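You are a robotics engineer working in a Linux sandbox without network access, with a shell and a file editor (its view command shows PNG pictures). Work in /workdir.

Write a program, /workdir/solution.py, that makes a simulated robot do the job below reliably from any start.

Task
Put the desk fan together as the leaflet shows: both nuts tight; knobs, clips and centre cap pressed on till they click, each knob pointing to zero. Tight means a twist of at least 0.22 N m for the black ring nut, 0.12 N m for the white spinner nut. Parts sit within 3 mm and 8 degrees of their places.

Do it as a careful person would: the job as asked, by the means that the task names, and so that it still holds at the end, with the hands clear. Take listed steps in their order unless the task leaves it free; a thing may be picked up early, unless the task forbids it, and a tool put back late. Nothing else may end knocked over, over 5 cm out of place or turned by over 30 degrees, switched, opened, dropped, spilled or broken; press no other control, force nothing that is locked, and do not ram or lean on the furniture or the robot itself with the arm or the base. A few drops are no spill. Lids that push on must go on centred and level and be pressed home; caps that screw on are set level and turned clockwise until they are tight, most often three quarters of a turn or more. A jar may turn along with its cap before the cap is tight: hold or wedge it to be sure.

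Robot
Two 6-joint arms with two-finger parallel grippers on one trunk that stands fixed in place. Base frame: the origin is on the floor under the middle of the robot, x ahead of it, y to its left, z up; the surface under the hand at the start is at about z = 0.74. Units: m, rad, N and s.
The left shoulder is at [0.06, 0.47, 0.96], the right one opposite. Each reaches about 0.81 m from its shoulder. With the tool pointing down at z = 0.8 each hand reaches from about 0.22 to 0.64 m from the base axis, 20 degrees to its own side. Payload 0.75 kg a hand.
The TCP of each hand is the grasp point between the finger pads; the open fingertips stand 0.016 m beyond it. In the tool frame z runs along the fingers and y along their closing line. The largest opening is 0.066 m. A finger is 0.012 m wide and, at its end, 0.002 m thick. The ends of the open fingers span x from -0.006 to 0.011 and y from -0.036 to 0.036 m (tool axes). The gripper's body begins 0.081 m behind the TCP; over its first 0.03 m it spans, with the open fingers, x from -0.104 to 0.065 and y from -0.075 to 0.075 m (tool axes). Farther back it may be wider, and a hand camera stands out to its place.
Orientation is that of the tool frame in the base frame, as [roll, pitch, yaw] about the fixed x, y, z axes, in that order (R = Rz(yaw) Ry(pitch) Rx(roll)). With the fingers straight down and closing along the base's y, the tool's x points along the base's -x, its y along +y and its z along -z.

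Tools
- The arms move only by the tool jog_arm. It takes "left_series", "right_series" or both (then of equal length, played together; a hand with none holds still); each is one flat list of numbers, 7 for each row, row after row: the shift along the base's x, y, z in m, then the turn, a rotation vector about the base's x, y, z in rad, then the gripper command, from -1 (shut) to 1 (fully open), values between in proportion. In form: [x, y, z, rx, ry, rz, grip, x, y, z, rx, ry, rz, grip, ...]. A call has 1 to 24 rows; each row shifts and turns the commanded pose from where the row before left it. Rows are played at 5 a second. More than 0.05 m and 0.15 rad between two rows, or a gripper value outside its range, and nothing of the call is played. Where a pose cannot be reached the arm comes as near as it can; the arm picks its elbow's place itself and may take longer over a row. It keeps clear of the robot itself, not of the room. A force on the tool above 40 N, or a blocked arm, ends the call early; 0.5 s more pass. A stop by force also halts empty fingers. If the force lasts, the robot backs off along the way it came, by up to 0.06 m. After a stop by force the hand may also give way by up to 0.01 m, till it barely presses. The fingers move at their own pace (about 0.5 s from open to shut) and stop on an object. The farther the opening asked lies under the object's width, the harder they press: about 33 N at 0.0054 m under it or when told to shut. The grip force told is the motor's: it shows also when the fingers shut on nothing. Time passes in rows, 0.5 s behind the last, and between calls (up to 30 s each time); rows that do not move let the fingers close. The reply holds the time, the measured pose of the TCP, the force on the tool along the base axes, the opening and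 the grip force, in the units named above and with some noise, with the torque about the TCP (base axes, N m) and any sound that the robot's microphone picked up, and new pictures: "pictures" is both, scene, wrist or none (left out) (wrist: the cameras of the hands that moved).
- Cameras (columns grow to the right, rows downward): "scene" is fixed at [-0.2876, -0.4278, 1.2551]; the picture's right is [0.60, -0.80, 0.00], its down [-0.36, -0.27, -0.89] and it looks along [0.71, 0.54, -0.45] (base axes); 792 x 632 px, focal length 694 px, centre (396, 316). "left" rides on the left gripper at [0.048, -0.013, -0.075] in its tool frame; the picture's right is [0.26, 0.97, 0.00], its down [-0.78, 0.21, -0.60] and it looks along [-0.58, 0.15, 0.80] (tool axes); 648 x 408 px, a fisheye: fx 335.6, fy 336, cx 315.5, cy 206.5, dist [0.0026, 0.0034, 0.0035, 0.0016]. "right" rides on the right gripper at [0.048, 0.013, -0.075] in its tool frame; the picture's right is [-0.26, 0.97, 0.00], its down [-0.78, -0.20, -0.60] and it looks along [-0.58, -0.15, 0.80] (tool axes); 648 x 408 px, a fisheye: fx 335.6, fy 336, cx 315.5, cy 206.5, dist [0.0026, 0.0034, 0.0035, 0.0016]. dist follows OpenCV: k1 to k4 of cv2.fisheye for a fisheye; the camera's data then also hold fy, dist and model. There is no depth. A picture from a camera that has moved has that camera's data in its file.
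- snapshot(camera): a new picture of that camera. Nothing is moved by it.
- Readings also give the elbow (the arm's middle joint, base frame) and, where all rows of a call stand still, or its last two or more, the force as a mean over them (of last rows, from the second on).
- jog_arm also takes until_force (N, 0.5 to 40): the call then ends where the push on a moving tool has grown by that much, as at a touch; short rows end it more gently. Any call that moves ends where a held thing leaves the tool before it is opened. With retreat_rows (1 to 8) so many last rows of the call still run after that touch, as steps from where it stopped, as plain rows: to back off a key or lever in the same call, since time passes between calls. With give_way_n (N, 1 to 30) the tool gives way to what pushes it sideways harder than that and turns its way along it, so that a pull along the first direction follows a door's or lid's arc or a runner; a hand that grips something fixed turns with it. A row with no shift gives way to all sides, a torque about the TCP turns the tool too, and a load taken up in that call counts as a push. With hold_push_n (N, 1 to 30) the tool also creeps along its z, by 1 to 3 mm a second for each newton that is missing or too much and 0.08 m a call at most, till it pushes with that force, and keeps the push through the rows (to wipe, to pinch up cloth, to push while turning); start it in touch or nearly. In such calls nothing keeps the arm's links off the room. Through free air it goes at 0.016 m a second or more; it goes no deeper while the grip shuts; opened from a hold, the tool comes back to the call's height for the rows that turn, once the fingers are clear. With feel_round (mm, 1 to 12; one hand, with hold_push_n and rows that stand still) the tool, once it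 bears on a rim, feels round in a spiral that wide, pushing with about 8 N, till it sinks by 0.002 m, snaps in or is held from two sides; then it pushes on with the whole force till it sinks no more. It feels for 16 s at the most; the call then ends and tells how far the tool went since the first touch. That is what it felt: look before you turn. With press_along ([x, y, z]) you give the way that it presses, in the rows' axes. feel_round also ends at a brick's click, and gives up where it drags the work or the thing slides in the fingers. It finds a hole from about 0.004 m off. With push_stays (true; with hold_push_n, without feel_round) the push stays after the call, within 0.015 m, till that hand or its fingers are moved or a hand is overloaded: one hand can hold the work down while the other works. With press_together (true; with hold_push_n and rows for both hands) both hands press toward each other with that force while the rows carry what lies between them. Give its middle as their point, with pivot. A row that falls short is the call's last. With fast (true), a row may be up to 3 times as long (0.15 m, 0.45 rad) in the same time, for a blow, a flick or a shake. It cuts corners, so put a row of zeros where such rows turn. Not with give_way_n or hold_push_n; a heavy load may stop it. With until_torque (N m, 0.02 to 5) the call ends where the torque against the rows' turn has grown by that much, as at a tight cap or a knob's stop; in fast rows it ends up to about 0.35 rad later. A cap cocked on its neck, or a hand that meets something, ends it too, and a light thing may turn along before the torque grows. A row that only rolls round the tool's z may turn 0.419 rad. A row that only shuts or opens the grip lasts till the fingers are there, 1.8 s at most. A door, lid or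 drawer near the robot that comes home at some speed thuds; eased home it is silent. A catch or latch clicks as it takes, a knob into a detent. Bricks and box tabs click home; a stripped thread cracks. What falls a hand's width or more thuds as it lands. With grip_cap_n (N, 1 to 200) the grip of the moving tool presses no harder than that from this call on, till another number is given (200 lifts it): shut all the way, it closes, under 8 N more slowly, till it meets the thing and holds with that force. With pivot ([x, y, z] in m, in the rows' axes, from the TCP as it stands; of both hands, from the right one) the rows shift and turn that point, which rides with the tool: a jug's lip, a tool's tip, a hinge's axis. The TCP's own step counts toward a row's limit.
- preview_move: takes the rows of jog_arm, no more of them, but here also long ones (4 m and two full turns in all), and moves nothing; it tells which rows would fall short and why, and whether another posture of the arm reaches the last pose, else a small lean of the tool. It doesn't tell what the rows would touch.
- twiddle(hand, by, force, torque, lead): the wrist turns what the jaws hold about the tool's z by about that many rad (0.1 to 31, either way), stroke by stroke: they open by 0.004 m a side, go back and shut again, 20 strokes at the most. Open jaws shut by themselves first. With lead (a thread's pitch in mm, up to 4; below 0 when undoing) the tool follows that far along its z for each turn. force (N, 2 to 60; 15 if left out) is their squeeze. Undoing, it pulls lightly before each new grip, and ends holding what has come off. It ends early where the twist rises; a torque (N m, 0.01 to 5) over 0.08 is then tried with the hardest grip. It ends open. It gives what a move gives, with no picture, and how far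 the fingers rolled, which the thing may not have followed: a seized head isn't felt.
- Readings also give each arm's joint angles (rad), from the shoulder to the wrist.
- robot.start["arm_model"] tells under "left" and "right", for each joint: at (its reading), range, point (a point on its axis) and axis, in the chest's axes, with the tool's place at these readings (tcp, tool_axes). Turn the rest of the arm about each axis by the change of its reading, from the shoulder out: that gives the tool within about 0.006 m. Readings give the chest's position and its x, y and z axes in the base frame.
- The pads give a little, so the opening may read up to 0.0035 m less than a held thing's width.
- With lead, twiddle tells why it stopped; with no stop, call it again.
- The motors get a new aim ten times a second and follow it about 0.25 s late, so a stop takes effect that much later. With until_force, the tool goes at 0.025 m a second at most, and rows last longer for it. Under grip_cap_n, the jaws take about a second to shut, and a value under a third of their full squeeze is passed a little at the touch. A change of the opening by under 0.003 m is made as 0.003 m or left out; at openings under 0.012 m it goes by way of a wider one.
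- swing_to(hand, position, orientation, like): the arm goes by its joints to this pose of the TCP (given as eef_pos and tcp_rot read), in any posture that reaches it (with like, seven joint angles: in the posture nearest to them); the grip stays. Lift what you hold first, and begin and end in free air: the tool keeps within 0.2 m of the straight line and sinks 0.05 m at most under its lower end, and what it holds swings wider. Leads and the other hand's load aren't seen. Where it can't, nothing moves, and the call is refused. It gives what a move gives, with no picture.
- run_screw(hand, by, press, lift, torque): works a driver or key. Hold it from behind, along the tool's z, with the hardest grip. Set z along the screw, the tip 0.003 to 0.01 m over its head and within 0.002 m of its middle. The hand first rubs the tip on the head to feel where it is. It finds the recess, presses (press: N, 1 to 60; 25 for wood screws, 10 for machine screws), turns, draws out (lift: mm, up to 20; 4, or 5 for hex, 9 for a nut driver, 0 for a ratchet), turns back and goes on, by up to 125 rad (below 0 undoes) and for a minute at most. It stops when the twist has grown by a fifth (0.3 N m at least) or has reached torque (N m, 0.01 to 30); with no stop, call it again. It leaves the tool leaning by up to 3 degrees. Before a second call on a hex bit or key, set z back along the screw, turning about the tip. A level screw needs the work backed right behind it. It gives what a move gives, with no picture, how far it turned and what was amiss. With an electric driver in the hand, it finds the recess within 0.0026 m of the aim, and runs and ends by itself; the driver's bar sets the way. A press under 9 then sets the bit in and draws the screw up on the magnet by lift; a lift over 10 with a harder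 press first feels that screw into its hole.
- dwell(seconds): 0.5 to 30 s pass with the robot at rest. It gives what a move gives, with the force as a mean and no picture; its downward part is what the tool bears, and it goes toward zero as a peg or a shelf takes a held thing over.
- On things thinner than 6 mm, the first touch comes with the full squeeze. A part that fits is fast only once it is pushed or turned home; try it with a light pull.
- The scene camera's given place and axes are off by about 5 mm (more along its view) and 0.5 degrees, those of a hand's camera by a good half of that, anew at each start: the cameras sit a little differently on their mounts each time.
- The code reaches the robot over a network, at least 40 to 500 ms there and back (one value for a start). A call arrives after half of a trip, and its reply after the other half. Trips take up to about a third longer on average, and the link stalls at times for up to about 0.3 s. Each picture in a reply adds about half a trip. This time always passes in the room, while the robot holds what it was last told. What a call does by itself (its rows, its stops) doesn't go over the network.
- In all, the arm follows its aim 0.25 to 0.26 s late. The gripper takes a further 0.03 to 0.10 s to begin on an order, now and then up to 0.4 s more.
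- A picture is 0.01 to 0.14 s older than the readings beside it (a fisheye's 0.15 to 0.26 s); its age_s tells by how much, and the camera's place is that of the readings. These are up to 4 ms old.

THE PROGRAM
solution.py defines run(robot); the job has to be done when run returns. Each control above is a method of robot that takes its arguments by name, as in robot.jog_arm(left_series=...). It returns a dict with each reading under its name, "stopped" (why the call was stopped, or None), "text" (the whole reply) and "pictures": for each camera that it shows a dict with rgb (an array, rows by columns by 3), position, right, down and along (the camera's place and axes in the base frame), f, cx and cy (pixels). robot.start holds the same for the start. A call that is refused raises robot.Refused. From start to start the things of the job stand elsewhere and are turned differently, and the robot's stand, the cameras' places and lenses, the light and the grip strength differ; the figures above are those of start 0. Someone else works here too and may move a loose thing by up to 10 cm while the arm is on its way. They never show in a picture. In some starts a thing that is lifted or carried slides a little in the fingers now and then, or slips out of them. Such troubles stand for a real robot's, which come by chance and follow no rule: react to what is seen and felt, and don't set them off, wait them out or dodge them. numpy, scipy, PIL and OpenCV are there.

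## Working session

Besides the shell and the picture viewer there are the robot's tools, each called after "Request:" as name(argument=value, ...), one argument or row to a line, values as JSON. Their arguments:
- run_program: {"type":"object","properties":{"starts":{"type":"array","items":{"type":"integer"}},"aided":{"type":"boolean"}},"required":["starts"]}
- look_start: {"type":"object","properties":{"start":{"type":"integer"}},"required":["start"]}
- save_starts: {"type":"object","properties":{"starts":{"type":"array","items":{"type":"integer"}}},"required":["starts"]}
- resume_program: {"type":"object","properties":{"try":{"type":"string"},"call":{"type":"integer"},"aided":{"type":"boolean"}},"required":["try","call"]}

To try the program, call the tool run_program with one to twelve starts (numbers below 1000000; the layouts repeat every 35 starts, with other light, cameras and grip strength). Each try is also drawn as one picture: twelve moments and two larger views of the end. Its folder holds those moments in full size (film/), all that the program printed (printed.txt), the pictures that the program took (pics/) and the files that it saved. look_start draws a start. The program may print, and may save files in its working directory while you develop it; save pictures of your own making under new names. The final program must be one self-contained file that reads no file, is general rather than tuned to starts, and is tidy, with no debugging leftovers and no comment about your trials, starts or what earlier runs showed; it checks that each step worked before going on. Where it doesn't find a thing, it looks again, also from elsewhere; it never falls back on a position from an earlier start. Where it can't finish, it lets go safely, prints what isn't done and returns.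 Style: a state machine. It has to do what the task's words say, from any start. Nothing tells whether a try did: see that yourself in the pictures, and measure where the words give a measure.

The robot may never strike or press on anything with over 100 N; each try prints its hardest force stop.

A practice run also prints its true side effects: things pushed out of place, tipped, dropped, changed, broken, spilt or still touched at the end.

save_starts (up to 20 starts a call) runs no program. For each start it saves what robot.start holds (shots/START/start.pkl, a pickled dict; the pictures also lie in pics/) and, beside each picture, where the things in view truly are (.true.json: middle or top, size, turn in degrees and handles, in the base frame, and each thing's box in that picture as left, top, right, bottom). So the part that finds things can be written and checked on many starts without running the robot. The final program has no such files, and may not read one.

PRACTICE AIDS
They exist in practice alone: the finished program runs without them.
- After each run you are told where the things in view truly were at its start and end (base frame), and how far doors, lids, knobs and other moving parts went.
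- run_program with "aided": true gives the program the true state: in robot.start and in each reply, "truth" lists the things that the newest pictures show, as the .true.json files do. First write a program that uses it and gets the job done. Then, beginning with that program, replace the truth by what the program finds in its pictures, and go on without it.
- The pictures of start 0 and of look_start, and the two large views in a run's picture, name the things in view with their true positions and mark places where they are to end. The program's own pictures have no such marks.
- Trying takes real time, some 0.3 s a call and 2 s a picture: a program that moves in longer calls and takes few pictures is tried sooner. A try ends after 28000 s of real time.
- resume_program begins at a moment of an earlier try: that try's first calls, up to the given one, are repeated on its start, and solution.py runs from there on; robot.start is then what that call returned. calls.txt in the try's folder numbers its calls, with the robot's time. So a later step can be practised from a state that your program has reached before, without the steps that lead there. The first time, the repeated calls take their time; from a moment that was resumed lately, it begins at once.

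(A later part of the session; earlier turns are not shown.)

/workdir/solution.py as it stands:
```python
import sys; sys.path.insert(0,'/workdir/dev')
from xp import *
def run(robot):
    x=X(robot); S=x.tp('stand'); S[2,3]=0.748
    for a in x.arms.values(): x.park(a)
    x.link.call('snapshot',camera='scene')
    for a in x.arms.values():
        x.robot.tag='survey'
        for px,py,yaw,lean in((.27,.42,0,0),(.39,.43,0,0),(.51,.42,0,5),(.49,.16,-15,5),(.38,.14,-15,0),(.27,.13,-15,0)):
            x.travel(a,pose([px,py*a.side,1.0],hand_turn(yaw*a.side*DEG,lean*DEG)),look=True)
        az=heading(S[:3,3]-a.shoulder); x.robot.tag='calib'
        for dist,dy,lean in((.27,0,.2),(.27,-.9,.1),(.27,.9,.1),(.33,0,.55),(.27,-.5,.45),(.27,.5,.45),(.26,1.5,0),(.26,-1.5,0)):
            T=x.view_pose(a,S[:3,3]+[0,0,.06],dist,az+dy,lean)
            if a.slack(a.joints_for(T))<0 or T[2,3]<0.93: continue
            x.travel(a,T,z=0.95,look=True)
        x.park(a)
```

```bash
cd /workdir && for r in runs/02[5-9]* runs/03[0-3]*; do echo "== $r"; tail -n 12 $r/printed.txt | cut -c1-260; done | head -150
```

```text
== runs/025_start24
[33] down t=974.6 p=[364.95  31.12 938.1 ] F=[5.3, 8.3, 14.5] M=[-0.01, 0.51, 0.16] gap=18.2 gf=31.7 
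[ 0.26  2.39 12.65  0.71 -0.35  0.09]
   in dS [ 0.43 -0.08  0.47 -0.17  0.01  0.33] 0.46 114 part-seat [-0.26  2.12 12.12  0.64  0.07 -0.67] 0.44 112 [([0.364, 0.03, 0.907], 5.0, 0)]
[35] down t=978.3 p=[365.47  31.91 938.22] F=[2.6, 4.6, 16.2] M=[-0.01, 0.5, 0.09] gap=18.2 gf=31.0 
[ 1.47  3.74 12.71  1.33 -0.75 -0.13]
   down dS [-0.1  -0.26  0.34 -0.06  0.12  1.31] 0.46 110 part-seat [ 0.9   3.3  12.45  0.39  0.06 -1.77] 0.45 112 [([0.364, 0.03, 0.907], 5.0, 0)]
[38] open t=981.7 p=[365.77  31.32 938.93] F=[1.0, 0.8, 0.1] M=[-0.16, 0.09, -0.01] gap=36.5 gf=0.2 
      teal guard [([0.364, 0.029, 0.907], 5.0, 0)]
[39] up t=983.7 p=[365.99  31.87 969.42] F=[-7.7, -13.9, -4.5] M=[0.2, -0.1, 0.02] gap=36.5 gf=0.1 
      teal guard [([0.364, 0.029, 0.907], 5.0, 0)]
      white guard [([0.364, 0.027, 0.86], 98.0, 0)]
saved t2 at call 39
== runs/026_start24
1 row 1.0 sd [0.2 0.8 0.9 0.1 0.8 0.2 0.1 0.1 0.6] q4 [ 2.  0. -0.  1.  1. -0. -1.  1.]
6 rows 2.01 sd [0.1 0.7 0.8 0.1 0.8 0.1 0.1 0.1 0.5] q4 [-0. -1. -0. -1. -2. -2. -0. -1.]
dwell 1.8 sd [0.1 0.3 0.2 0.  0.4 0.1 0.  0.  0.2] q4 [-1. -2. -2. -2. -2.]
left only 1.18 sd [0.1 0.6 0.8 0.1 1.1 0.1 0.  0.  0.1] q4 [-2. -3. -0. -0. -0.]
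pivot 1.17 sd [0.1 0.  0.6 0.  0.6 0.1 0.  0.  0.2] q4 [-0. -1. -1. -1. -1. -2. -2. -2.]
fast 1.2 sd [0.  0.1 0.2 0.  0.2 0.  0.  0.  0.1] q4 [-2. -2. -3. -3. -3. -3. -3. -3.]
until 1.17 sd [0.1 0.6 0.8 0.1 1.2 0.1 0.  0.  0.1] q4 [-3. -3. -3. -3. -3. -1. -1. -1.]
giveway 1.19 sd [0.1 0.1 0.2 0.  0.1 0.1 0.  0.  0. ] q4 [-1. -1. -1. -1. -1. -1. -1. -1.]
tiny 1.19 sd [0.  0.  0.1 0.  0.1 0.  0.  0.  0. ] q4 [-1. -1. -1. -1. -1. -1. -1. -1.]
swing 1.0 sd [0.2 0.3 1.  0.4 0.6 1.  0.1 0.1 0.2] q4 [-2. -2. -1. -1. -2. -2. -2. -3.]
1 row 1.0 sd [0.2 0.1 0.3 0.  0.2 0.2 0.1 0.  0.1] q4 [-0. -0. -0. -1. -1. -0. -1. -1.]
== runs/026_start3
1 row 1.11 sd [0.1 0.7 1.2 0.1 0.8 0.5 0.1 0.1 0.5] q4 [-1. -1. -2. -3. -4. -2. -2. -2.]
6 rows 2.08 sd [0.2 0.4 1.5 0.1 1.2 0.3 0.2 0.1 0.5] q4 [-1. -2. -3. -4. -2. -3. -3. -5.]
dwell 1.88 sd [0.1 0.8 0.9 0.1 1.1 0.1 0.  0.  0.1] q4 [-5. -6. -3. -3. -4.]
left only 1.28 sd [0.1 0.  0.1 0.  0.2 0.1 0.  0.  0. ] q4 [-4. -4. -4. -4. -4.]
pivot 1.29 sd [0.4 0.2 0.3 1.  0.2 0.7 0.  0.  0.1] q4 [-5. -5. -5. -5. -5. -5. -5. -5.]
fast 1.3 sd [0.1 0.4 0.5 0.1 0.8 0.1 0.1 0.1 0.2] q4 [-5. -5. -3. -3. -3. -3. -4. -4.]
until 1.29 sd [0.1 0.2 0.4 0.  0.5 0.1 0.  0.  0.2] q4 [-4. -4. -4. -5. -5. -5. -6. -6.]
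giveway 1.34 sd [0.1 0.1 0.2 0.  0.2 0.1 0.  0.  0. ] q4 [-6. -6. -6. -6. -6. -6. -6. -6.]
tiny 1.26 sd [0.1 0.1 0.2 0.  0.2 0.1 0.  0.  0. ] q4 [-6. -6. -6. -6. -6. -6. -6. -6.]
swing 1.1 sd [0.1 0.9 1.3 0.  1.3 0.9 0.1 0.  0.1] q4 [ 0.  0.  0.  0. -0.  3.  3.  3.]
1 row 1.09 sd [0.1 0.6 0.9 0.1 0.9 0.1 0.1 0.  0.1] q4 [3. 3. 2. 2. 2. 3. 3. 5.]
== runs/027_start24
== runs/028_start24
[12] feel t=995.4 p=[363.48  36.64 930.76] F=[2.6, 6.6, 4.4] M=[-0.4, -0.14, -0.07] gap=18.6 gf=30.9 the right tool went since the first touch: [-0.0015, 0.0058, -0.0058] | stopped in row 2 (right hand): it sank and bears again, or is held from two sides; the 
[-0.69  7.57  6.72  0.58 -0.93 -0.63]
   in dS [ 0.11 -0.07  0.13 -0.17  0.12  0.15] 0.5 97 part-seat [-0.78  7.83  6.96  1.55 -0.67 -0.53] 0.37 102 [([0.364, 0.035, 0.901], 3.0, 6)]
[14] down t=998.7 p=[363.77  36.14 930.77] F=[2.9, 8.2, 5.3] M=[0.23, 0.06, -0.03] gap=18.6 gf=30.9 
[-0.27  7.2   7.1   1.18 -0.58 -0.01]
   down dS [-0.1  -0.3  -0.17 -0.14  0.06 -0.09] 0.47 98 part-seat [-0.46  7.62  7.35  1.61 -0.45  0.12] 0.39 101 [([0.364, 0.035, 0.901], 3.0, 6)]
[17] open t=1002.4 p=[365.32  37.79 939.4 ] F=[-1.8, -3.7, -2.6] M=[0.15, -0.17, -0.01] gap=35.7 gf=0.1 
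      teal guard [([0.366, 0.036, 0.901], 3.0, 6)]
[18] up t=1004.3 p=[366.29  38.14 982.82] F=[-8.0, -14.5, -3.6] M=[0.16, -0.18, -0.02] gap=35.7 gf=0.0 
      teal guard [([0.366, 0.036, 0.901], 3.0, 6)]
      white guard [([0.364, 0.027, 0.86], 98.0, 0)]
saved t2 at call 18
== runs/029_start24
[7] down t=981.7 p=[364.51  28.98 931.48] F=[1.2, 1.8, 2.9] M=[-0.14, 0.17, 0.0] gap=18.6 gf=31.5 
[-0.15 -0.35  7.23 -0.07 -0.12  0.05]
   in dS [ 0.01  0.07  0.55  0.1  -0.02  0.51] 0.5 83 part-seat [-0.06 -0.31  6.56 -0.06 -0.13 -0.38] 0.68 76 [([0.363, 0.027, 0.901], 8.0, 1)]
[9] down t=984.8 p=[364.78  29.22 924.49] F=[2.6, 2.5, 5.0] M=[-0.08, 0.25, 0.08] gap=18.6 gf=30.4 
[ 0.03 -0.19  0.12 -0.1   0.04 -0.04]
   down dS [ 0.03  0.    0.13  0.18 -0.02  0.29] 0.81 36 part-seat [-0.18 -0.17  0.22 -0.14  0.05 -0.42] 0.7 54 [([0.363, 0.027, 0.894], 8.0, 0)]
[12] open t=988.2 p=[364.97  28.33 925.2 ] F=[-2.5, -6.1, -2.0] M=[0.18, -0.04, -0.01] gap=35.3 gf=0.0 
      teal guard [([0.363, 0.027, 0.894], 8.0, 0)]
[13] up t=990.1 p=[364.28  27.97 953.73] F=[-8.2, -14.5, -3.4] M=[0.21, -0.06, 0.02] gap=35.3 gf=0.0 
      teal guard [([0.363, 0.027, 0.894], 8.0, 0)]
      white guard [([0.364, 0.027, 0.86], 98.0, 0)]
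saved t2 at call 13
== runs/030_start24
Traceback (most recent call last):
  File "solution.py", line 17, in run
    v=a.view(x.travel(a,T(0.012)@inverse(held),z=0.96,look=True)); S,held=x.both(a,k,held,S,st,seat,'high',v=v,reach=10,sd=sd)
             ~~~~~~~~^^^^^^^^^^^^^^^^^^^^^^^^^^^^^^^^^^^^^^^^^^^
  File "/workdir/dev/xp.py", line 41, in travel
    assert a.slack(a.joints_for(target))>-0.05,a.joints_for(target)
           ^^^^^^^^^^^^^^^^^^^^^^^^^^^^^^^^^^^
AssertionError: [ 0.76  1.06  0.32  0.35  1.78 -1.62]
== runs/031_start24
saved c1 at call 18
[19] plain t=1028.6 p=[315.51 -36.69 903.04] F=[1.6, 2.0, 3.3] M=[-0.19, 0.03, 0.04] gap=11.8 gf=30.8 
[ 0.85  0.9  -5.64  0.09  0.12 -0.03]
   in dS [-0.4   0.59 -0.32  0.12 -0.04  0.21] 0.73 37 part-seat [ 0.98  0.68 -5.23 -0.09  0.06 -0.24] 0.69 25 [([0.298, -0.094, 0.754], 169.0, 0)]
3 [ 0.86  0.21 -7.61 -0.24  0.33 -0.23] [-1.7, -3.3, 2.1]  [([0.313, -0.041, 0.884], 1), ([0.363, 0.027, 0.894], 0)]
7 [ 1.    0.37 -7.91 -0.31  0.24 -0.24] [-3.7, -5.5, 10.3]  [([0.314, -0.041, 0.884], 1), ([0.363, 0.027, 0.894], 0)]
11 [ 1.29  0.47 -8.11 -0.31  0.24 -0.24] [-2.3, -3.7, 15.8]  [([0.314, -0.041, 0.884], 1), ([0.363, 0.027, 0.894], 0)]
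15 [ 1.19  0.46 -9.31 -0.31  0.24 -0.18] [-1.5, -2.2, 20.6] heard: snap [([0.314, -0.041, 0.883], 0), ([0.363, 0.027, 0.894], 0)]
[31] up t=1041.0 p=[316.04 -35.66 929.97] F=[0.8, 0.6, -4.9] M=[0.15, -0.19, 0.0] gap=25.8 gf=0.0 
      clip [([0.298, -0.094, 0.754], 169.0, 0), ([0.333, 0.179, 0.754], -149.0, 0), ([0.342, -0.105, 0.754], -62.0, 0), ([0.314, -0.041, 0.883], -102.0, 0)]
      teal guard [([0.363, 0.027, 0.894], 8.0, 0)]
saved c2 at call 31
== runs/032_start24
   low dS [0.42 0.05 0.32 0.08 0.12 0.09] 0.73 101 part-seat [-1.3   0.16  3.52 -0.24 -0.37 -0.23] 0.43 153 [([0.362, 0.027, 0.925], 24.0, 1)]
saved c3 at call 8
[9] plain t=1062.9 p=[365.47  27.9  930.38] F=[-2.9, -3.1, 1.5] M=[-0.19, 0.07, 0.0] gap=36.9 gf=31.2 
[-0.05  0.25 -5.87 -0.07  0.19 -0.3 ]
   in dS [-0.   -0.03 -0.03  0.04  0.11  0.18] 0.76 106 part-seat [-0.29  0.23 -5.68 -0.62  0.42 -0.47] 0.42 152 [([0.364, 0.027, 0.916], 24.0, 1)]
3 [-0.35 -0.15 -7.96 -0.81  0.55 -0.42] [-4.1, -6.7, 3.0]  [([0.364, 0.026, 0.913], 2), ([0.364, 0.027, 0.894], 0)]
3 [-0.59 -0.5  -7.95 -0.95  0.64 -0.42] [-6.2, -10.4, 2.1]  [([0.364, 0.026, 0.913], 2), ([0.364, 0.026, 0.894], 0)]
7 [-0.64 -0.21 -9.76 -0.92  0.49 -0.32] [1.1, 1.2, 9.0] heard: snap [([0.364, 0.026, 0.912], 0), ([0.364, 0.026, 0.894], 0)]
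[19] up t=1073.5 p=[363.29  24.45 958.63] F=[0.9, 1.0, -4.3] M=[0.14, -0.1, 0.03] gap=51.7 gf=0.1 
      cap [([0.364, 0.026, 0.912], 24.0, 0)]
      teal guard [([0.364, 0.026, 0.894], 8.0, 0)]
saved c4 at call 19
== runs/033_start24
15 mean [ 2.4  7.3  6.9  0.6 -1.7 -5.1] sd [2.  1.2 0.9 2.2 3.2 2.2]
30 mean [ 2.6 10.3  5.9 -0.5  0.5 -4.3] sd [0.6 0.9 1.3 2.5 3.1 4. ]
60 mean [ 3.6 12.5  1.5 -1.4  3.4 -3.7] sd [1.2 0.5 0.9 2.2 2.4 2.9]
30 ramp mean [ 1.3 13.   8.9 -1.5 -3.6 -5.9] sd [0.6 0.7 3.7 2.  4.7 3.1]
60 ramp mean [ 0.3 11.1 12.2  0.2 -4.2 -6.5] sd [0.7 0.6 1.6 1.9 2.  2.7]
dither mean [ 1.7 10.2 10.7  1.3  0.2 -1.9] sd [0.8 0.5 1.1 1.7 2.5 2.3]
dither2 mean [ 3.4 10.1  7.2  0.9  3.5 -0.7] sd [0.8 0.6 3.4 1.7 4.  3. ]
overshoot mean [ 3.8  9.8  5.1  2.6  6.2 -0.5] sd [0.6 0.5 2.  1.1 3.5 1.6]
big mean [ 1.1 -4.8  7.   2.5  1.4 -2.3] sd [2.1 4.6 6.5 1.3 4.  2.3]
big ramp mean [-1.9 -5.8  9.5  3.4 -0.  -3.4] sd [2.5 2.3 3.8 0.8 2.4 3.2]
```

Request:
run_program(
  starts=[24,7],
  aided=true,
)

```text
start 24: the program ran to its end; ended at 2161 s after 545 calls; force stops 0; side effects: none; picture: runs/035_start24/film.png
truly, at the start (base frame, m): desk fan stand middle [0.477, 0.057, 0.82], turned -90.0 degrees; small white guard middle [0.554, 0.227, 0.772], turned 176.0 degrees; hub spacer middle [0.297, 0.185, 0.752], turned -97.0 degrees; small orange propeller middle [0.341, 0.354, 0.758], turned 61.0 degrees; small teal guard middle [0.478, -0.245, 0.77], turned -6.0 degrees; black speed knob middle [0.59, -0.01, 0.756], turned -152.0 degrees; red timer knob middle [0.332, -0.313, 0.756], turned -63.0 degrees; black ring nut middle [0.563, 0.362, 0.753], turned -2.0 degrees; white spinner nut middle [0.472, 0.455, 0.752], turned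 17.0 degrees; rim clip middle [0.298, -0.093, 0.754], turned 169.0 degrees; rim clip middle [0.333, 0.179, 0.754], turned -149.0 degrees; rim clip middle [0.342, -0.105, 0.754], turned -62.0 degrees; rim clip middle [0.298, -0.162, 0.754], turned -155.0 degrees; centre cap middle [0.329, -0.252, 0.755], turned 24.0 degrees; grey work board middle [0.444, 0.057, 0.744], turned -90.0 degrees
truly, at the end (base frame, m): desk fan stand middle [0.338, 0.004, 0.82], turned -86.0 degrees; small white guard middle [0.553, 0.23, 0.772], turned 175.0 degrees; hub spacer middle [0.297, 0.184, 0.752], turned -97.0 degrees; small orange propeller middle [0.341, 0.353, 0.758], turned 61.0 degrees; small teal guard middle [0.478, -0.245, 0.77], turned -6.0 degrees; black speed knob middle [0.291, 0.033, 0.777], turned -84.0 degrees; red timer knob middle [0.296, -0.031, 0.777], turned -85.0 degrees; black ring nut middle [0.563, 0.362, 0.753], turned -2.0 degrees; white spinner nut middle [0.472, 0.455, 0.752], turned 15.0 degrees; rim clip middle [0.298, -0.094, 0.754], turned 169.0 degrees; rim clip middle [0.333, 0.178, 0.754], turned -149.0 degrees; rim clip middle [0.342, -0.105, 0.754], turned -62.0 degrees; rim clip middle [0.298, -0.163, 0.754], turned -155.0 degrees; centre cap middle [0.329, -0.252, 0.755], turned 24.0 degrees; purple plug middle [0.543, 0.541, 0.746], turned 90.0 degrees; red plug middle [0.543, 0.583, 0.746], turned 90.0 degrees
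Setback in step 'take': the fingers have missed the white guard
Setback in step 'take': the fingers have missed the white guard
Setback in step 'take': the fingers have missed the white guard
Setback in step 'take': the fingers have missed the white guard
Setback in step 'take': the fingers have missed the white guard
Setback in step 'take': the fingers have missed the white guard
Setback in step 'take': the fingers have missed the white guard
Setback in step 'take': the fingers have missed the white guard
Setback in step 'take': the fingers have missed the white guard
Not done: white guard, ring nut, spacer, propeller, spinner nut, teal guard, clip, clip, clip, clip, centre ca

start 7: the program ran to its end; ended at 1647 s after 618 calls; force stops 0; side effects: none; picture: runs/035_start7/film.png
truly, at the start (base frame, m): desk fan stand middle [0.389, -0.029, 0.82], turned -77.0 degrees; small white guard middle [0.56, 0.174, 0.772], turned -78.0 degrees; hub spacer middle [0.505, -0.031, 0.752], turned 63.0 degrees; small orange propeller middle [0.356, 0.171, 0.758], turned -90.0 degrees; small teal guard middle [0.479, -0.233, 0.77], turned 3.0 degrees; black speed knob middle [0.308, 0.354, 0.753], turned 61.0 degrees; red timer knob middle [0.384, 0.083, 0.756], turned 82.0 degrees; black ring nut middle [0.553, 0.338, 0.753], turned 46.0 degrees; white spinner nut middle [0.432, 0.344, 0.755], turned 139.0 degrees; rim clip middle [0.55, -0.335, 0.754], turned -104.0 degrees; rim clip middle [0.349, -0.237, 0.754], turned 76.0 degrees; rim clip middle [0.395, -0.443, 0.746], turned 27.0 degrees; rim clip middle [0.272, -0.313, 0.754], turned 94.0 degrees; centre cap middle [0.321, -0.298, 0.755], turned -138.0 degrees; grey work board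 middle [0.447, -0.043, 0.744], turned -90.0 degrees
truly, at the end (base frame, m): desk fan stand middle [0.352, -0.008, 0.82], turned -69.0 degrees; small white guard middle [0.371, -0.003, 0.865], turned 116.0 degrees; hub spacer middle [0.5, -0.082, 0.752], turned 56.0 degrees; small orange propeller middle [0.356, 0.171, 0.758], turned -90.0 degrees; small teal guard middle [0.479, -0.233, 0.77], turned 3.0 degrees; black speed knob middle [0.299, 0.005, 0.777], turned -69.0 degrees; red timer knob middle [0.322, -0.054, 0.777], turned -69.0 degrees; black ring nut middle [0.372, 0.0, 0.851], turned -43.0 degrees; white spinner nut middle [0.432, 0.344, 0.755], turned 140.0 degrees; rim clip middle [0.551, -0.335, 0.754], turned -104.0 degrees; rim clip middle [0.349, -0.237, 0.754], turned 76.0 degrees; rim clip middle [0.395, -0.443, 0.746], turned 27.0 degrees; rim clip middle [0.272, -0.313, 0.754], turned 95.0 degrees; centre cap middle [0.321, -0.298, 0.755], turned -138.0 degrees
Setback in step 'take': the fingers have missed the white guard
Setback in step 'screw': the fingers have missed the ring nut
Setback in step 'screw': the fingers have missed the ring nut
Setback in step 'tighten': stopped in row 2 (left hand): the held thing left the tool; the commanded pose is n
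Setback in step 'inspect': the ring nut is not in its place
Setback in step 'choose': there is no way to get the ring nut to its place
Setback in step 'choose': there is no way to get the ring nut to its place
Setback in step 'choose': there is no way to get the ring nut to its place
Setback in step 'choose': there is no way to get the ring nut to its place
Setback in step 'approach': the ring nut is not where it was
Not done: ring nut, spacer, propeller, spinner nut, teal guard, clip, clip, clip, clip, centre cap
```

```bash
cd /workdir && head -n 110 runs/035_start24/log.txt | cut -c1-220
```

```text
[0] == begin t=0 cpu=1
[1] == survey t=3 cpu=1
[25]   gauge [18, 10] [-0.9  0.2 -0.6  2.1 -0.6  1.3] [-0.6  0.6  0.1  0.1  0.7 -2.5] F=[-4.1  7.2 -0.8] gap=66.1 
   stand [500.4  55.1] -90 things whi(556,224) tea(477,-247) pro(342,348) rin(568,359) cen(329,-251) spe(591,-12) tim(331,-313) spi(478,452)/22 spa(299,183) cli(298,-162) cli(336,177) cli(343,-105) cli(299,-92) 13
[25] == choose t=84 cpu=43
   PLAN stand left at [500.4  55.1] lean 20 cost 0.3 SHOVE [355.   0.] -90
[25] == approach t=84 cpu=44
[26]   loose sup 0.74/429 d [ 0.8 -0.2  0.5 -0.  -0.1  0.2] at [501.1  54.9 748.5] yaw -90 tilt 0 TRUE [477.  57. 820.] yaw -90.0 tilt 0
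[27]   loose sup 0.65/208 d [-0.7  0.   0.3 -0.   0.1 -0.3] at [500.4  54.9 748.7] yaw -90 tilt 0 TRUE [477.  57. 820.] yaw -90.0 tilt 0
[27] == take t=121 cpu=47
[41]   shut [32.2 -0.3 83.8] F=[-0.2  0.  -1.2] gap=53.6 
[41] == shove t=145 cpu=47
[52]   loose sup 0.74/173 d [-7.3 -4.9  1.   0.   0.1  2.8] at [360.5   6.3 749. ] yaw -87 tilt 0 TRUE [338.   6. 820.] yaw -86.0 tilt 0
[52] == survey t=174 cpu=48
[81]   gauge [36, 24] [-0.9  0.2 -0.6  2.  -0.6  1.3] [-0.6  0.4  0.2  0.1  0.7 -2.4] F=[-4.8 11.3 -3.1] gap=66.1 
   stand [361.    6.4] -86 things whi(556,224) tea(476,-247) pro(342,347) rin(569,358) cen(329,-252) spe(590,-13) tim(330,-314) spi(478,452)/28 spa(300,185) cli(340,-106) cli(299,-95) cli(298,-163) cli(336,176) 13
[81] == choose t=286 cpu=92
   PLAN speed knob left at [590.6 -13. ] lean 40 cost 2.1 MOUNT [-32. -66.]
[81] == approach t=286 cpu=93
[82]   loose sup 0.86/106 d [ 4.3 -3.9 -2.4  0.  -0.   7.5] at [595.  -17.  744.8] yaw -152 tilt 0 TRUE [589. -11. 756.] yaw -152.0 tilt 0
[83]   loose sup 0.75/106 d [-3.   3.2  4.  -0.5 -0.1 -0.8] at [591.9 -13.8 748.8] yaw -153 tilt 0 TRUE [589. -11. 756.] yaw -152.0 tilt 0
[83] == take t=324 cpu=93
[90]   shut [ 9.3  0.1 19.6] F=[-9.7  9.6  3.3] gap=25.1 
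[91]   held sup 0.57/83 d [-0.8  0.7  1.  -0.7 -2.  -0.2]  
[91] == offer t=337 cpu=93
[93]   held sup 0.56/83 d [ 0.   0.1 -0.   0.3 -0.1 -0.1]  
[93]   fan sup 0.72/111 d [ 0.7 -0.8  0.4 -0.1 -0.2 -0.2] part-seat [-2.8  0.4 22.7  1.1 -0.  -0.1] TRUE-seat [-2.9 -0.9 21.5] yaw 0 tilt 2
[93] == insert t=344 cpu=94
[97]   held sup 0.56/82 d [ 0.1  0.  -0.   0.1 -0.2 -0.1]  
[97]   fan sup 0.78/92 d [ 0.1  0.1 -0.  -0.1  0.1 -0. ] part-seat [-0.4  0.8 12.2  0.4 -0.3  0. ] TRUE-seat [-0.9  0.1 10.5] yaw 1 tilt 3
[103]   aimed [ 0.2 -0.2  3.4 -3.  10.8  2. ] F=[ 1.1 -5.  -4.4] gap=25.1 TRUE-seat [ 0.1 -0.9 11.5] yaw 1 tilt 4
[105]   probed 6.6 F=[-4.   8.5 11.9] gap=25.1 TRUE-seat [ 1.1 -0.9  8.5] yaw 0 tilt 3
[106]   held sup 0.53/84 d [ 0.1  0.1 -0.1  0.1 -0.2 -0.1]  
[106]   fan sup 0.78/86 d [ 0.2  0.2 -0.2 -0.   0.1  0.1] part-seat [ 1.2  0.4  9.7  0.1 -0.  -0.4] TRUE-seat [ 1.1 -0.9  8.5] yaw 0 tilt 3
[111]   held sup 0.55/84 d [ 0.   0.  -0.   0.1 -0.  -0.1]  
[111]   fan sup 0.74/91 d [-0.1 -0.1  0.3  0.1 -0.1  0.1] part-seat [ 0.7  0.1 12.7 -0.2 -0.1 -0. ] TRUE-seat [ 0.1 -0.9 11.5] yaw 1 tilt 4
[115]   aimed [-0.1  0.4  3.6  6.4  4.2  1.3] F=[-1.1  7.3  1.1] gap=25.1 TRUE-seat [-0.9 -0.9 11.5] yaw 1 tilt 3
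[117]   probed -0.0 F=[-1.6  3.7  3. ] gap=25.1 TRUE-seat [0.1 0.1 1.5] yaw 1 tilt 3
[118]   held sup 0.52/84 d [ 0.3  1.2 -0.3 -1.2 -0.3  0.3]  
[118]   fan sup 0.84/80 d [-0.1  0.2 -0.1 -0.2  0.1 -0.1] part-seat [ 0.7  2.   2.8 -0.5 -0.3  0.3] TRUE-seat [0.1 0.1 1.5] yaw 1 tilt 3
[120]   seated 1.0 F=[-1.8  4.9  6.9] gap=25.1 TRUE-seat [ 0.1 -0.9  1.5] yaw 1 tilt 3
[120] == press t=376 cpu=95
[121]   bear 4 F=[-2.8  8.7  9.9] gap=25.1 
[122]   bear 8 F=[-2.9  7.  17.8] gap=25.1 
[123] !! heard: snap
[123]   bear 12 F=[-0.2  1.9 22.2] gap=25.1 
[125] == inspect t=384 cpu=95
[126]   fan sup 0.67/148 d [ 0.1 -0.6 -0.1  0.  -0.   0.1]  
[126]   on fan sup 0.74/89 d [ 0.7  0.2  0.4 -0.4 -1.4 -0.4]  TRUE-seat [ 0.1  0.1 -0.5] yaw 1 tilt 0
[126] == choose t=386 cpu=95
   PLAN timer knob right at [ 330.8 -314.4] lean 20 cost 1.5 MOUNT [ 32. -66.]
[127] == approach t=392 cpu=96
[128]   loose sup 0.89/106 d [ 0.1  2.2 -0.3 -0.3  0.2 -0.1] at [ 330.9 -312.2  747.5] yaw -64 tilt 0 TRUE [ 331. -313.  756.] yaw -63.0 tilt 0
[129]   loose sup 0.88/106 d [-1.2 -0.9  0.7 -1.   0.3  0.7] at [ 329.7 -313.1  748.1] yaw -63 tilt 1 TRUE [ 331. -313.  756.] yaw -63.0 tilt 0
[129] == take t=400 cpu=96
[135]   shut [ 5.1  0.4 20.1] F=[-3.4 -0.2  3.2] gap=24.7 
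[136]   held sup 0.78/77 d [ 0.8 -0.2  1.1  1.2 -0.1 -0.5]  
[136] == offer t=412 cpu=97
[137]   held sup 0.82/78 d [-0.1 -0.2  0.2 -0.1 -0.4 -0.1]  
[137]   fan sup 0.65/295 d [-0.4  1.1 -0.5 -0.2  0.3  0.2] part-seat [-1.7  0.  20.7 -0.1 -0.7 -0.2] TRUE-seat [-2.3 -0.  19.5] yaw 0 tilt 0
[137] == insert t=416 cpu=97
[142]   held sup 0.74/78 d [-0.1 -0.2  0.2 -0.  -0.4 -0.2]  
[142]   fan sup 0.66/267 d [ 0.1 -0.3  0.1 -0.2  0.2 -0. ] part-seat [ 0.2  0.6 13.2  0.2 -0.2 -0.2] TRUE-seat [-0.3  1.  12.5] yaw 0 tilt 1
[150]   aimed [-0.5  0.6  2.3 -1.4 -0.8  4.4] F=[0.1 0.4 0.5] gap=24.7 TRUE-seat [-0.3  1.  10.5] yaw 1 tilt 1
[152]   probed 1.5 F=[-0.6 -0.5  4.7] gap=24.7 TRUE-seat [ 0.7 -0.   3.5] yaw 1 tilt 1
[153]   held sup 0.72/78 d [-0.1  0.   0.   0.2 -0.2 -0.3]  
[153]   fan sup 0.67/246 d [-0.1  0.1  0.  -0.   0.   0. ] part-seat [ 0.4 -0.2  4.4  0.4 -0.4 -0.1] TRUE-seat [ 0.7 -0.   3.5] yaw 1 tilt 1
[155]   seated 0.9 F=[-0.5 -0.8  3.8] gap=24.7 TRUE-seat [ 0.7 -0.   0.5] yaw 1 tilt 1
[155] == press t=437 cpu=97
[156]   bear 4 F=[-1.9 -0.8  7.9] gap=24.7 
[157]   bear 8 F=[-0.5 -0.9 12.8] gap=24.7 
[158]   bear 12 F=[ 0.2  1.9 14.2] gap=24.7 
[159]   bear 16 F=[ 0.5  3.  18.2] gap=24.7 
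[160] !! heard: snap
[160]   bear 20 F=[ 1.1  7.6 20.4] gap=24.7 
[162] == inspect t=449 cpu=97
[163]   fan sup 0.59/326 d [-0.5 -0.2  0.   0.7 -0.3  0.5]  
[163]   on fan sup 0.82/92 d [ 0.7  0.5 -0.1 -1.6  1.3  0.4]  TRUE-seat [-0.3 -0.  -0.5] yaw 1 tilt 0
[163] == choose t=451 cpu=97
   PLAN white guard left at [556.2 224.6] lean -0 cost 0.0 MOUNT [0. 0.]
[164] == rehearse t=456 cpu=98
[165]   fan sup 0.68/353 d [ 1.2 -1.4  0.2 -0.4 -0.1  0. ]  
[165] == approach t=461 cpu=98
[166]   loose sup 0.85/373 d [ 0.9 -0.3  0.1 -0.3  0.3 -0. ] at [557.1 224.3 748.1] yaw -4 tilt 0 TRUE [554. 227. 772.] yaw 176.0 tilt 0
[167]   loose sup 0.89/252 d [   0.5   -0.     0.3    0.    -0.7 -179.8] at [557.6 224.2 748.5] yaw 176 tilt 0 TRUE [554. 227. 772.] yaw 176.0 tilt 0
[167] == take t=468 cpu=100
[177]   shut [  2.9 -74.2  45.1] F=[12.6 -3.9 -0.5] gap=0.8 
Setback in step 'take': the fingers have missed the white guard
[177] == recover t=485 cpu=100
[180] == survey t=489 cpu=100
[209]   gauge [54, 39] [-0.9  0.2 -0.6  2.  -0.6  1.3] [-0.6  0.3  0.2  0.1  0.7 -2.5] F=[-5.5 11.3 -2.9] gap=65.7 
   stand [360.6   5.3] -86 things whi(557,225) tea(476,-247) pro(342,348) rin(568,360) cen(329,-254) spi(477,453)/20 spa(300,185) cli(341,-105) cli(336,177) cli(299,-95) cli(298,-163) 13
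[209] == choose t=604 cpu=150
   PLAN white guard left at [557.1 225.3] lean -0 cost 0.0 MOUNT [0. 0.]
[209] == rehearse t=604 cpu=150
[210]   fan sup 0.67/355 d [ 1.5 -0.5  0.4 -0.4 -0.1  0.3]  
[210] == approach t=637 cpu=150
[211]   loose sup 0.84/370 d [ 1.4 -0.2  0.5 -0.3  0.1  0. ] at [558.5 225.1 748.5] yaw -5 tilt 0 TRUE [555. 228. 772.] yaw 176.0 tilt 0
[212]   loose sup 0.90/245 d [   0.2   -0.     0.1    0.1   -0.7 -180. ] at [558.6 225.1 748.7] yaw 175 tilt 0 TRUE [555. 228. 772.] yaw 176.0 tilt 0
[212] == take t=644 cpu=152
[219]   shut [  2.6 -73.5  45.5] F=[-6.9  2.6  1.4] gap=0.8 
Setback in step 'take': the fingers have missed the white guard
[219] == recover t=656 cpu=152
[222] == survey t=660 cpu=152
[251]   gauge [75, 53] [-0.9  0.2 -0.6  2.  -0.6  1.4] [-0.6  0.3  0.2  0.1  0.7 -2.5] F=[-5.9 11.9 -3. ] gap=65.7 
   stand [360.7   5.2] -86 things whi(560,224) tea(476,-247) pro(343,348) rin(568,358) cen(327,-253) spi(478,452)/21 spa(300,186) cli(336,176) cli(299,-95) cli(298,-162) cli(340,-106) 13
[254] == choose t=827 cpu=219
   PLAN white guard left at [561.  224.3] lean -0 cost 0.0 MOUNT [0. 0.]
[254] == rehearse t=827 cpu=220
[255]   fan sup 0.75/587 d [ 0.6 -0.7 -0.1  0.  -0.2  0.1]  
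```

```bash
cd /workdir && awk '/PLAN white guard/{f=1} f' runs/035_start7/log.txt | head -n 130 | cut -c1-200
```

```text
   PLAN white guard left at [555.6 173.4] lean -0 cost 0.0 MOUNT [0. 0.]
[194] == rehearse t=515 cpu=111
[195]   fan sup 0.70/351 d [ 0.6 -0.1  0.5 -0.3  0.1  0.1]  
[195] == approach t=520 cpu=111
[196]   loose sup 0.86/404 d [-0.5  0.2 -0.6 -0.3  0.4 -0.1] at [555.1 173.6 747.4] yaw 12 tilt 0 TRUE [560. 174. 772.] yaw -78.0 tilt 0
[197]   loose sup 0.86/217 d [ 0.3  0.4 -0.7  0.2 -0.4  0.1] at [555.4 174.  746.7] yaw 12 tilt 0 TRUE [560. 174. 772.] yaw -78.0 tilt 0
[197] == take t=527 cpu=112
[206]   shut [  2.1 -75.3  44.9] F=[-9.5  4.8  2.9] gap=0.8 
Setback in step 'take': the fingers have missed the white guard
[206] == recover t=541 cpu=112
[209] == survey t=545 cpu=113
[238]   gauge [53, 61] [-0.8  0.5  0.2  2.5  0.7 -3. ] [ 0.  -0.   0.5  0.1  0.8  2.6] F=[-7.  14.9 -4.2] gap=65.9 
   stand [364.6 -24. ] -78 things whi(555,175) tea(473,-234) pro(352,178) rin(549,339) cen(317,-300) spi(428,346) spa(496,-81) cli(266,-315) cli(343,-238) cli(545,-337) cli(391,-444) 13
[238] == choose t=662 cpu=177
   PLAN white guard left at [556.  175.2] lean -0 cost 0.0 MOUNT [0. 0.]
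[238] == rehearse t=662 cpu=177
[239]   fan sup 0.71/301 d [ 1.   0.5  0.6 -0.3  0.1  0.1]  
[239] == approach t=696 cpu=178
[240]   loose sup 0.87/407 d [-0.4  0.4 -1.  -0.2  0.4 -0.1] at [555.6 175.6 747. ] yaw 11 tilt 0 TRUE [560. 175. 772.] yaw -79.0 tilt 0
[241]   loose sup 0.86/221 d [-0.   0.2 -0.4  0.4 -0.1 90. ] at [555.5 175.8 746.7] yaw 101 tilt 0 TRUE [560. 175. 772.] yaw -79.0 tilt 0
[241] == take t=703 cpu=179
[254]   shut [  2.9 -75.   43.3] F=[-1.7  0.1  3.8] gap=1.9 
[255]   held sup 0.33/187 d [-1.1 -2.3 -0.7 -2.1  0.4 -2.5]  
[255] == offer t=724 cpu=180
[256]   held sup 0.29/193 d [ 0.5 -0.   0.2 -0.5  0.4  5.3]  
[256]   fan sup 0.60/226 d [-0.  -0.5  0.1  0.1  0.1 -0.2] part-seat [-1.   0.1 66.2 -0.4  0.3  5.4] TRUE-seat [-2.5  4.4 60.7] yaw 2 tilt 6
[257] == insert t=732 cpu=181
[263]   held sup 0.28/183 d [ 0.6 -0.7  0.5 -0.7  0.3 -2.4]  
[263]   fan sup 0.51/249 d [0.2 3.1 1.7 0.1 0.4 1.4] part-seat [-0.5 -4.2  9.2 -0.5 -0.6 -4.1] TRUE-seat [-1.4  1.1  6.7] yaw -4 tilt 6
[269]   aimed [-0.1  0.4  4.3 -2.9 -3.6 -2.2] F=[-0.2 -2.1 -3.4] gap=1.6 TRUE-seat [-2.1 -0.1  7.7] yaw -3 tilt 6
[271]   probed 2.6 F=[ 0.7 -3.9  4.5] gap=1.6 TRUE-seat [-2.1  1.9  5.7] yaw -3 tilt 1
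[272]   held sup 0.72/170 d [-0.5  3.4  0.6  0.7 -1.4 -0.7]  
[272]   fan sup 0.32/205 d [ 1.7 -0.  -0.4  0.2 -0.3 -1.9] part-seat [-1.4  6.4  2.9  0.3 -1.2  1.2] TRUE-seat [-2.1  1.9  5.7] yaw -3 tilt 1
[274]   seated -0.8 F=[ 4.1 -6.1  5.5] gap=1.9 TRUE-seat [-2.1  2.9  4.7] yaw -3 tilt 1
[276] == inspect t=755 cpu=182
[277]   fan sup 0.34/234 d [ 1.6  0.2  2.9  0.2 -0.3  1.6]  
[277]   on fan sup 0.35/119 d [ 1.   1.7 -3.2  2.8 -0.4  0.6]  TRUE-seat [-6.1  3.9  3.7] yaw -3 tilt 11
[277] == choose t=756 cpu=182
   PLAN ring nut left at [549.5 339. ] lean -0 cost 1.3 MOUNT [0. 0.]
[277] == approach t=756 cpu=182
[278]   loose sup 0.85/137 d [-1.4 -1.5 -0.2 -0.8  0.9  0. ] at [548.2 337.5 747.1] yaw 0 tilt 1 TRUE [553. 338. 753.] yaw 46.0 tilt 0
[279]   loose sup 0.84/134 d [ 0.4  0.4  0.1  1.1 -1.3 -0. ] at [548.5 338.  747.2] yaw -0 tilt 0 TRUE [553. 338. 753.] yaw 46.0 tilt 0
[279] == take t=764 cpu=183
[289]   shut [ 0.6  0.2 18.7] F=[12.1 -3.1  0.1] gap=38.9 
[290]   held sup 0.87/107 d [ 0.4 -0.1  0.1 -0.3 -1.3 -0. ]  
[290] == offer t=780 cpu=183
[292]   held sup 0.80/106 d [ 0.   0.1 -0.1  0.7  0.3 -0. ]  
[292]   fan sup 0.36/224 d [-1.6  6.1  3.8  0.2 -0.1  1.4] part-seat [-0.2 -6.2 59.3  0.5  0.6 -1.5] TRUE-seat [-2.1 -6.1 62.5] yaw 0 tilt 2
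[295] == insert t=794 cpu=186
[300]   held sup 0.84/99 d [ 0.  -0.   0.1 -0.1 -0.1 -0. ]  
[300]   fan sup 0.38/205 d [ 0.9 -1.4  0.5 -0.2  0.2 -0.6] part-seat [-1.8  1.1 15.3  0.3 -0.   0.5] TRUE-seat [-1.1 -0.1 18.5] yaw 0 tilt 2
[305]   aimed [-0.   0.1  3.7 -0.6 -9.6  1.3] F=[ 0.7 -1.7 -2.7] gap=38.9 TRUE-seat [-0.1 -1.1 20.5] yaw 0 tilt 3
[307]   probed 1.8 F=[ 5.3 -9.9 10. ] gap=38.9 TRUE-seat [ 1.9 -2.1 12.5] yaw 0 tilt 2
[308]   held sup 0.79/98 d [0.  0.  0.5 1.1 0.4 0. ]  
[308]   fan sup 0.36/194 d [-0.3 -0.5 -0.4 -0.2  0.2 -0.1] part-seat [ 1.5 -1.2  9.5  1.  -0.8  0.1] TRUE-seat [ 1.9 -3.1 12.5] yaw 0 tilt 2
[312]   seated 4.2 F=[-2.7  5.2  8.4] gap=38.9 TRUE-seat [ 3.9 -7.1 12.5] yaw 0 tilt 2
[312] == catch_thread t=814 cpu=186
[316]   first stroke 97.6 F=[ 1.1 -2.5  6.7] gap=39.4 TRUE-seat [ 2.9 -7.1 12.5] yaw 0 tilt 1
[319]   fan sup 0.48/241 d [ 1.7 -0.3  2.4  0.4 -0.5 -0.5]  
[319]   on fan sup 0.42/113 d [-0.3 -0.3  2.4 -0.   0.  -0. ]  TRUE-seat [ 2.9 -7.1  9.5] yaw 0 tilt 15
[327] !! stopped in row 12 (left hand): the torque grew by the amount asked; the commanded pose is now the measured one
[327]   stroke 1 95.9 1.47 F=[-6.7 11.8  0.3] gap=38.3 
[327] == tighten t=843 cpu=186
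[329]   twist 0.043 1.458 F=[-9.9 16.8 -0.4] gap=37.8 
[330]   twist 0.034 1.503 F=[-7.2 11.8  1.7] gap=37.8 
[331]   twist 0.097 1.547 F=[-1.4  2.7  5.2] gap=37.8 
[332]   twist 0.098 1.588 F=[ 1.4 -1.9  7.7] gap=37.8 
[333]   twist 0.022 1.633 F=[-10.9  16.8   0.2] gap=37.8 
[334]   twist 0.169 1.673 F=[ 4.7 -7.6 10.1] gap=37.8 
[335]   twist 0.053 1.708 F=[-9.  13.1  1.4] gap=37.8 
[336]   twist 0.06 1.762 F=[-10.4  17.8   1.1] gap=37.8 
[337]   twist 0.054 1.811 F=[-5.3  8.9  3.6] gap=37.8 
[338]   twist 0.094 1.853 F=[-7.2 10.8  2.3] gap=37.8 
[339]   twist 0.109 1.897 F=[-11.3  17.5   1.1] gap=37.8 
[340]   twist 0.072 1.932 F=[-12.7  18.9   1.8] gap=37.8 
[344]   fan sup 0.65/223 d [ 0.2 -2.5 -0.1 -0.2  0.4 -1. ]  
[344]   on fan sup 0.39/98 d [-0.3  0.5  3.7  0.  -0.  -0. ]  TRUE-seat [-0.3  0.3  5.5] yaw 0 tilt 0
[354] !! stopped in row 9 (left hand): the torque grew by the amount asked; the commanded pose is now the measured one
[354]   stroke 2 97.2 0.46 F=[ 2.  -3.   2.9] gap=38.9 
[354] == tighten t=882 cpu=187
[356]   twist -0.068 0.454 F=[-7.1  9.7  0.7] gap=38.1 
[357]   twist 0.105 0.482 F=[  6.8 -10.3   8. ] gap=38.1 
[358]   twist 0.08 0.524 F=[-0.7  0.   5.4] gap=38.1 
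[359]   twist 0.098 0.57 F=[-2.2  2.9  3.8] gap=38.1 
[360]   twist 0.098 0.604 F=[ 0.  -1.1  5.5] gap=38.1 
[361]   twist 0.142 0.647 F=[  5.1 -10.3   8.5] gap=38.1 
[362]   twist 0.122 0.681 F=[  6.6 -10.3   9. ] gap=38.1 
[363]   twist 0.13 0.715 F=[  7.4 -11.6   8.9] gap=38.1 
[364]   twist 0.146 0.748 F=[  6.1 -10.    8.9] gap=38.1 
[365]   twist 0.137 0.786 F=[ 5.6 -8.7  6. ] gap=38.1 
[366]   twist 0.152 0.817 F=[ 4.8 -8.4  6.9] gap=38.1 
[367]   twist 0.146 0.85 F=[-9.7 14.2  0.2] gap=38.1 
[371]   fan sup 0.66/225 d [ 2.1  0.4 -0.5  0.1 -0.6 -1. ]  
[371]   on fan sup 0.32/119 d [-0.1  0.2  3.9 -0.   0.  -0. ]  TRUE-seat [-0.3  0.3  4.5] yaw 0 tilt 0
Setback in step 'screw': the fingers have missed the ring nut
[379] == recover t=915 cpu=187
[381] == inspect t=918 cpu=187
[382]   fan sup 0.65/210 d [-1.3  3.3  0.6 -0.   0.2 -0. ]  
[382]   on fan sup 0.92/55 d [-1.2  1.7  0.3 -0.3  0.2 -0. ]  TRUE-seat [ 0.2 -0.2  4.5] yaw 0 tilt 0
[385]   fan sup 0.69/227 d [ 0.1  0.3  0.1  0.1 -0.1  0. ]  
[385]   on fan sup 0.84/90 d [-1.   1.6  0.7 -0.  -0.  -0. ]  TRUE-seat [ 0.2 -0.2  4.5] yaw 0 tilt 0
[393] !! stopped in row 10 (left hand): the torque grew by the amount asked; the commanded pose is now the measured one
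[393]   stroke 4 94.2 0.85 F=[-3.5  4.5 -0.1] gap=37.5 
[393] == tighten t=938 cpu=187
[395]   twist -0.186 0.828 F=[-3.2  5.5  3. ] gap=37.0 
[396]   twist 0.168 0.841 F=[ 3.8 -5.1  7.4] gap=37.0 
[397]   twist 0.18 0.87 F=[-3.3  4.4  2.2] gap=37.0 
[398]   twist 0.171 0.901 F=[ 1.1 -3.3  4.4] gap=37.0 
[399]   twist 0.172 0.929 F=[ 2.4 -4.2  4.5] gap=37.0 
[400]   twist 0.218 0.957 F=[-0.5  1.   1.9] gap=37.0 
[401]   twist 0.186 0.983 F=[-8.1 12.4 -1.5] gap=37.0 
[402]   twist 0.164 1.006 F=[ 4.5 -6.3  5.7] gap=37.0 
[403]   twist 0.117 1.046 F=[-6.4  9.2 -1.4] gap=36.7 
[404]   twist 0.086 1.091 F=[  7.7 -10.6   7.7] gap=36.2 
[405]   twist 0.085 1.132 F=[-4.2  8.6 -1.9] gap=35.9 
[406]   twist 0.16 1.168 F=[  9.6 -12.2   7.7] gap=35.9 
[410]   fan sup 0.61/244 d [ 0.3 -2.  -1.  -0.4  0.6 -0.7]  
[410]   on fan sup 0.76/69 d [ 0.6  1.2  0.7  0.  -0.   0. ]  TRUE-seat [-0.1 -0.1  4.5] yaw 0 tilt 0
Setback in step 'screw': the fingers have missed the ring nut
[418] == recover t=972 cpu=187
[420] == inspect t=974 cpu=187
[421]   fan sup 0.58/208 d [ 0.7 -3.3  0.6 -0.7  0.9  0.8]  
[421]   on fan sup 0.92/69 d [ 0.1  1.4 -0.1 -0.1 -0.   0. ]  TRUE-seat [-0.1 -0.1  4.5] yaw 0 tilt 0
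[424]   fan sup 0.68/203 d [-0.2  0.4  0.1  0.3  0.2 -0.1]  
[424]   on fan sup 0.88/58 d [ 0.2  1.3  0.9 -0.   0.   0. ]  TRUE-seat [-0.1 -0.1  4.5] yaw 0 tilt 0
[432] !! stopped in row 2 (left hand): the torque grew by the amount asked; the commanded pose is now the measured one
[432]   stroke 6 94.4 -2.57 F=[  9.7 -13.8   5.3] gap=36.7 
[432] == tighten t=993 cpu=188
[434]   twist -0.044 -2.583 F=[-7.3  9.5 -0.7] gap=35.6 
[435]   twist 0.069 -2.548 F=[  9.3 -16.1   6. ] gap=35.1 
```

```bash
cd /workdir && grep -l "white guard" runs/0[012]*/solution.py | head -20; grep -h -n "white guard" runs/0[012]*/solution.py | grep -i "pick\|grip" | cut -c1-330; grep -h "gap=3\.[0-9]" runs/0[012]*/printed.txt | head -3 | cut -c1-200
```

```text
runs/017_start24/solution.py
runs/018_start24/solution.py
runs/020_start24/solution.py
runs/021_start24/solution.py
runs/022_start24/solution.py
runs/023_start24/solution.py
runs/024_start24/solution.py
runs/025_start24/solution.py
runs/028_start24/solution.py
runs/029_start24/solution.py
13:    held=x.pick(a,'white guard',W,G,0.02,h=0.04,hover=0.014); x.tt(a,'white guard')
25:    a.grip(0.016,look=True); x.say(a,'open','white guard'); a.move(pose([0,0,0.03])@a.tool,rest=2,look=True); x.say(a,'up','white guard','stand'); x.save('w2')
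22:    a.relax(); a.grip(0.036,look=True); x.say(a,'open',k); a.move(pose([0,0,0.03])@a.tool,rest=2,look=True); x.say(a,'up',k,'white guard'); x.keep=(S,held,seat); x.save('t2')
24:    a.relax(); a.grip(0.036,look=True); x.say(a,'open',k); a.move(pose([0,0,0.03])@a.tool,rest=2,look=True); x.say(a,'up',k,'white guard'); x.keep=(S,held,seat); x.save('t2')
13:    a.relax(); a.grip(0.036,look=True); x.say(a,'open',k); a.move(pose([0,0,0.03])@a.tool,rest=2,look=True); x.say(a,'up',k,'white guard'); x.keep=(S,held,seat); x.save('t2')
13:    a.relax(); a.grip(0.036,look=True); x.say(a,'open',k); a.move(pose([0,0,0.03])@a.tool,rest=2,look=True); x.say(a,'up',k,'white guard'); x.keep=(S,held,seat); x.save('t2')
[17] F 5 t=186.2 p=[291.33 -13.95 804.06] F=[-3.0, -7.5, 11.2] M=[0.04, -0.13, 0.0] gap=3.8 gf=0.5 
[19] F 15 t=189.8 p=[291.32 -14.06 802.66] F=[0.0, 0.1, 23.0] M=[-0.12, -0.07, 0.0] gap=3.8 gf=0.2 heard: snap
[20] F 20 t=191.7 p=[291.32 -14.17 802.56] F=[3.0, 5.4, 29.0] M=[-0.23, 0.13, -0.03] gap=3.4 gf=0.0 
```

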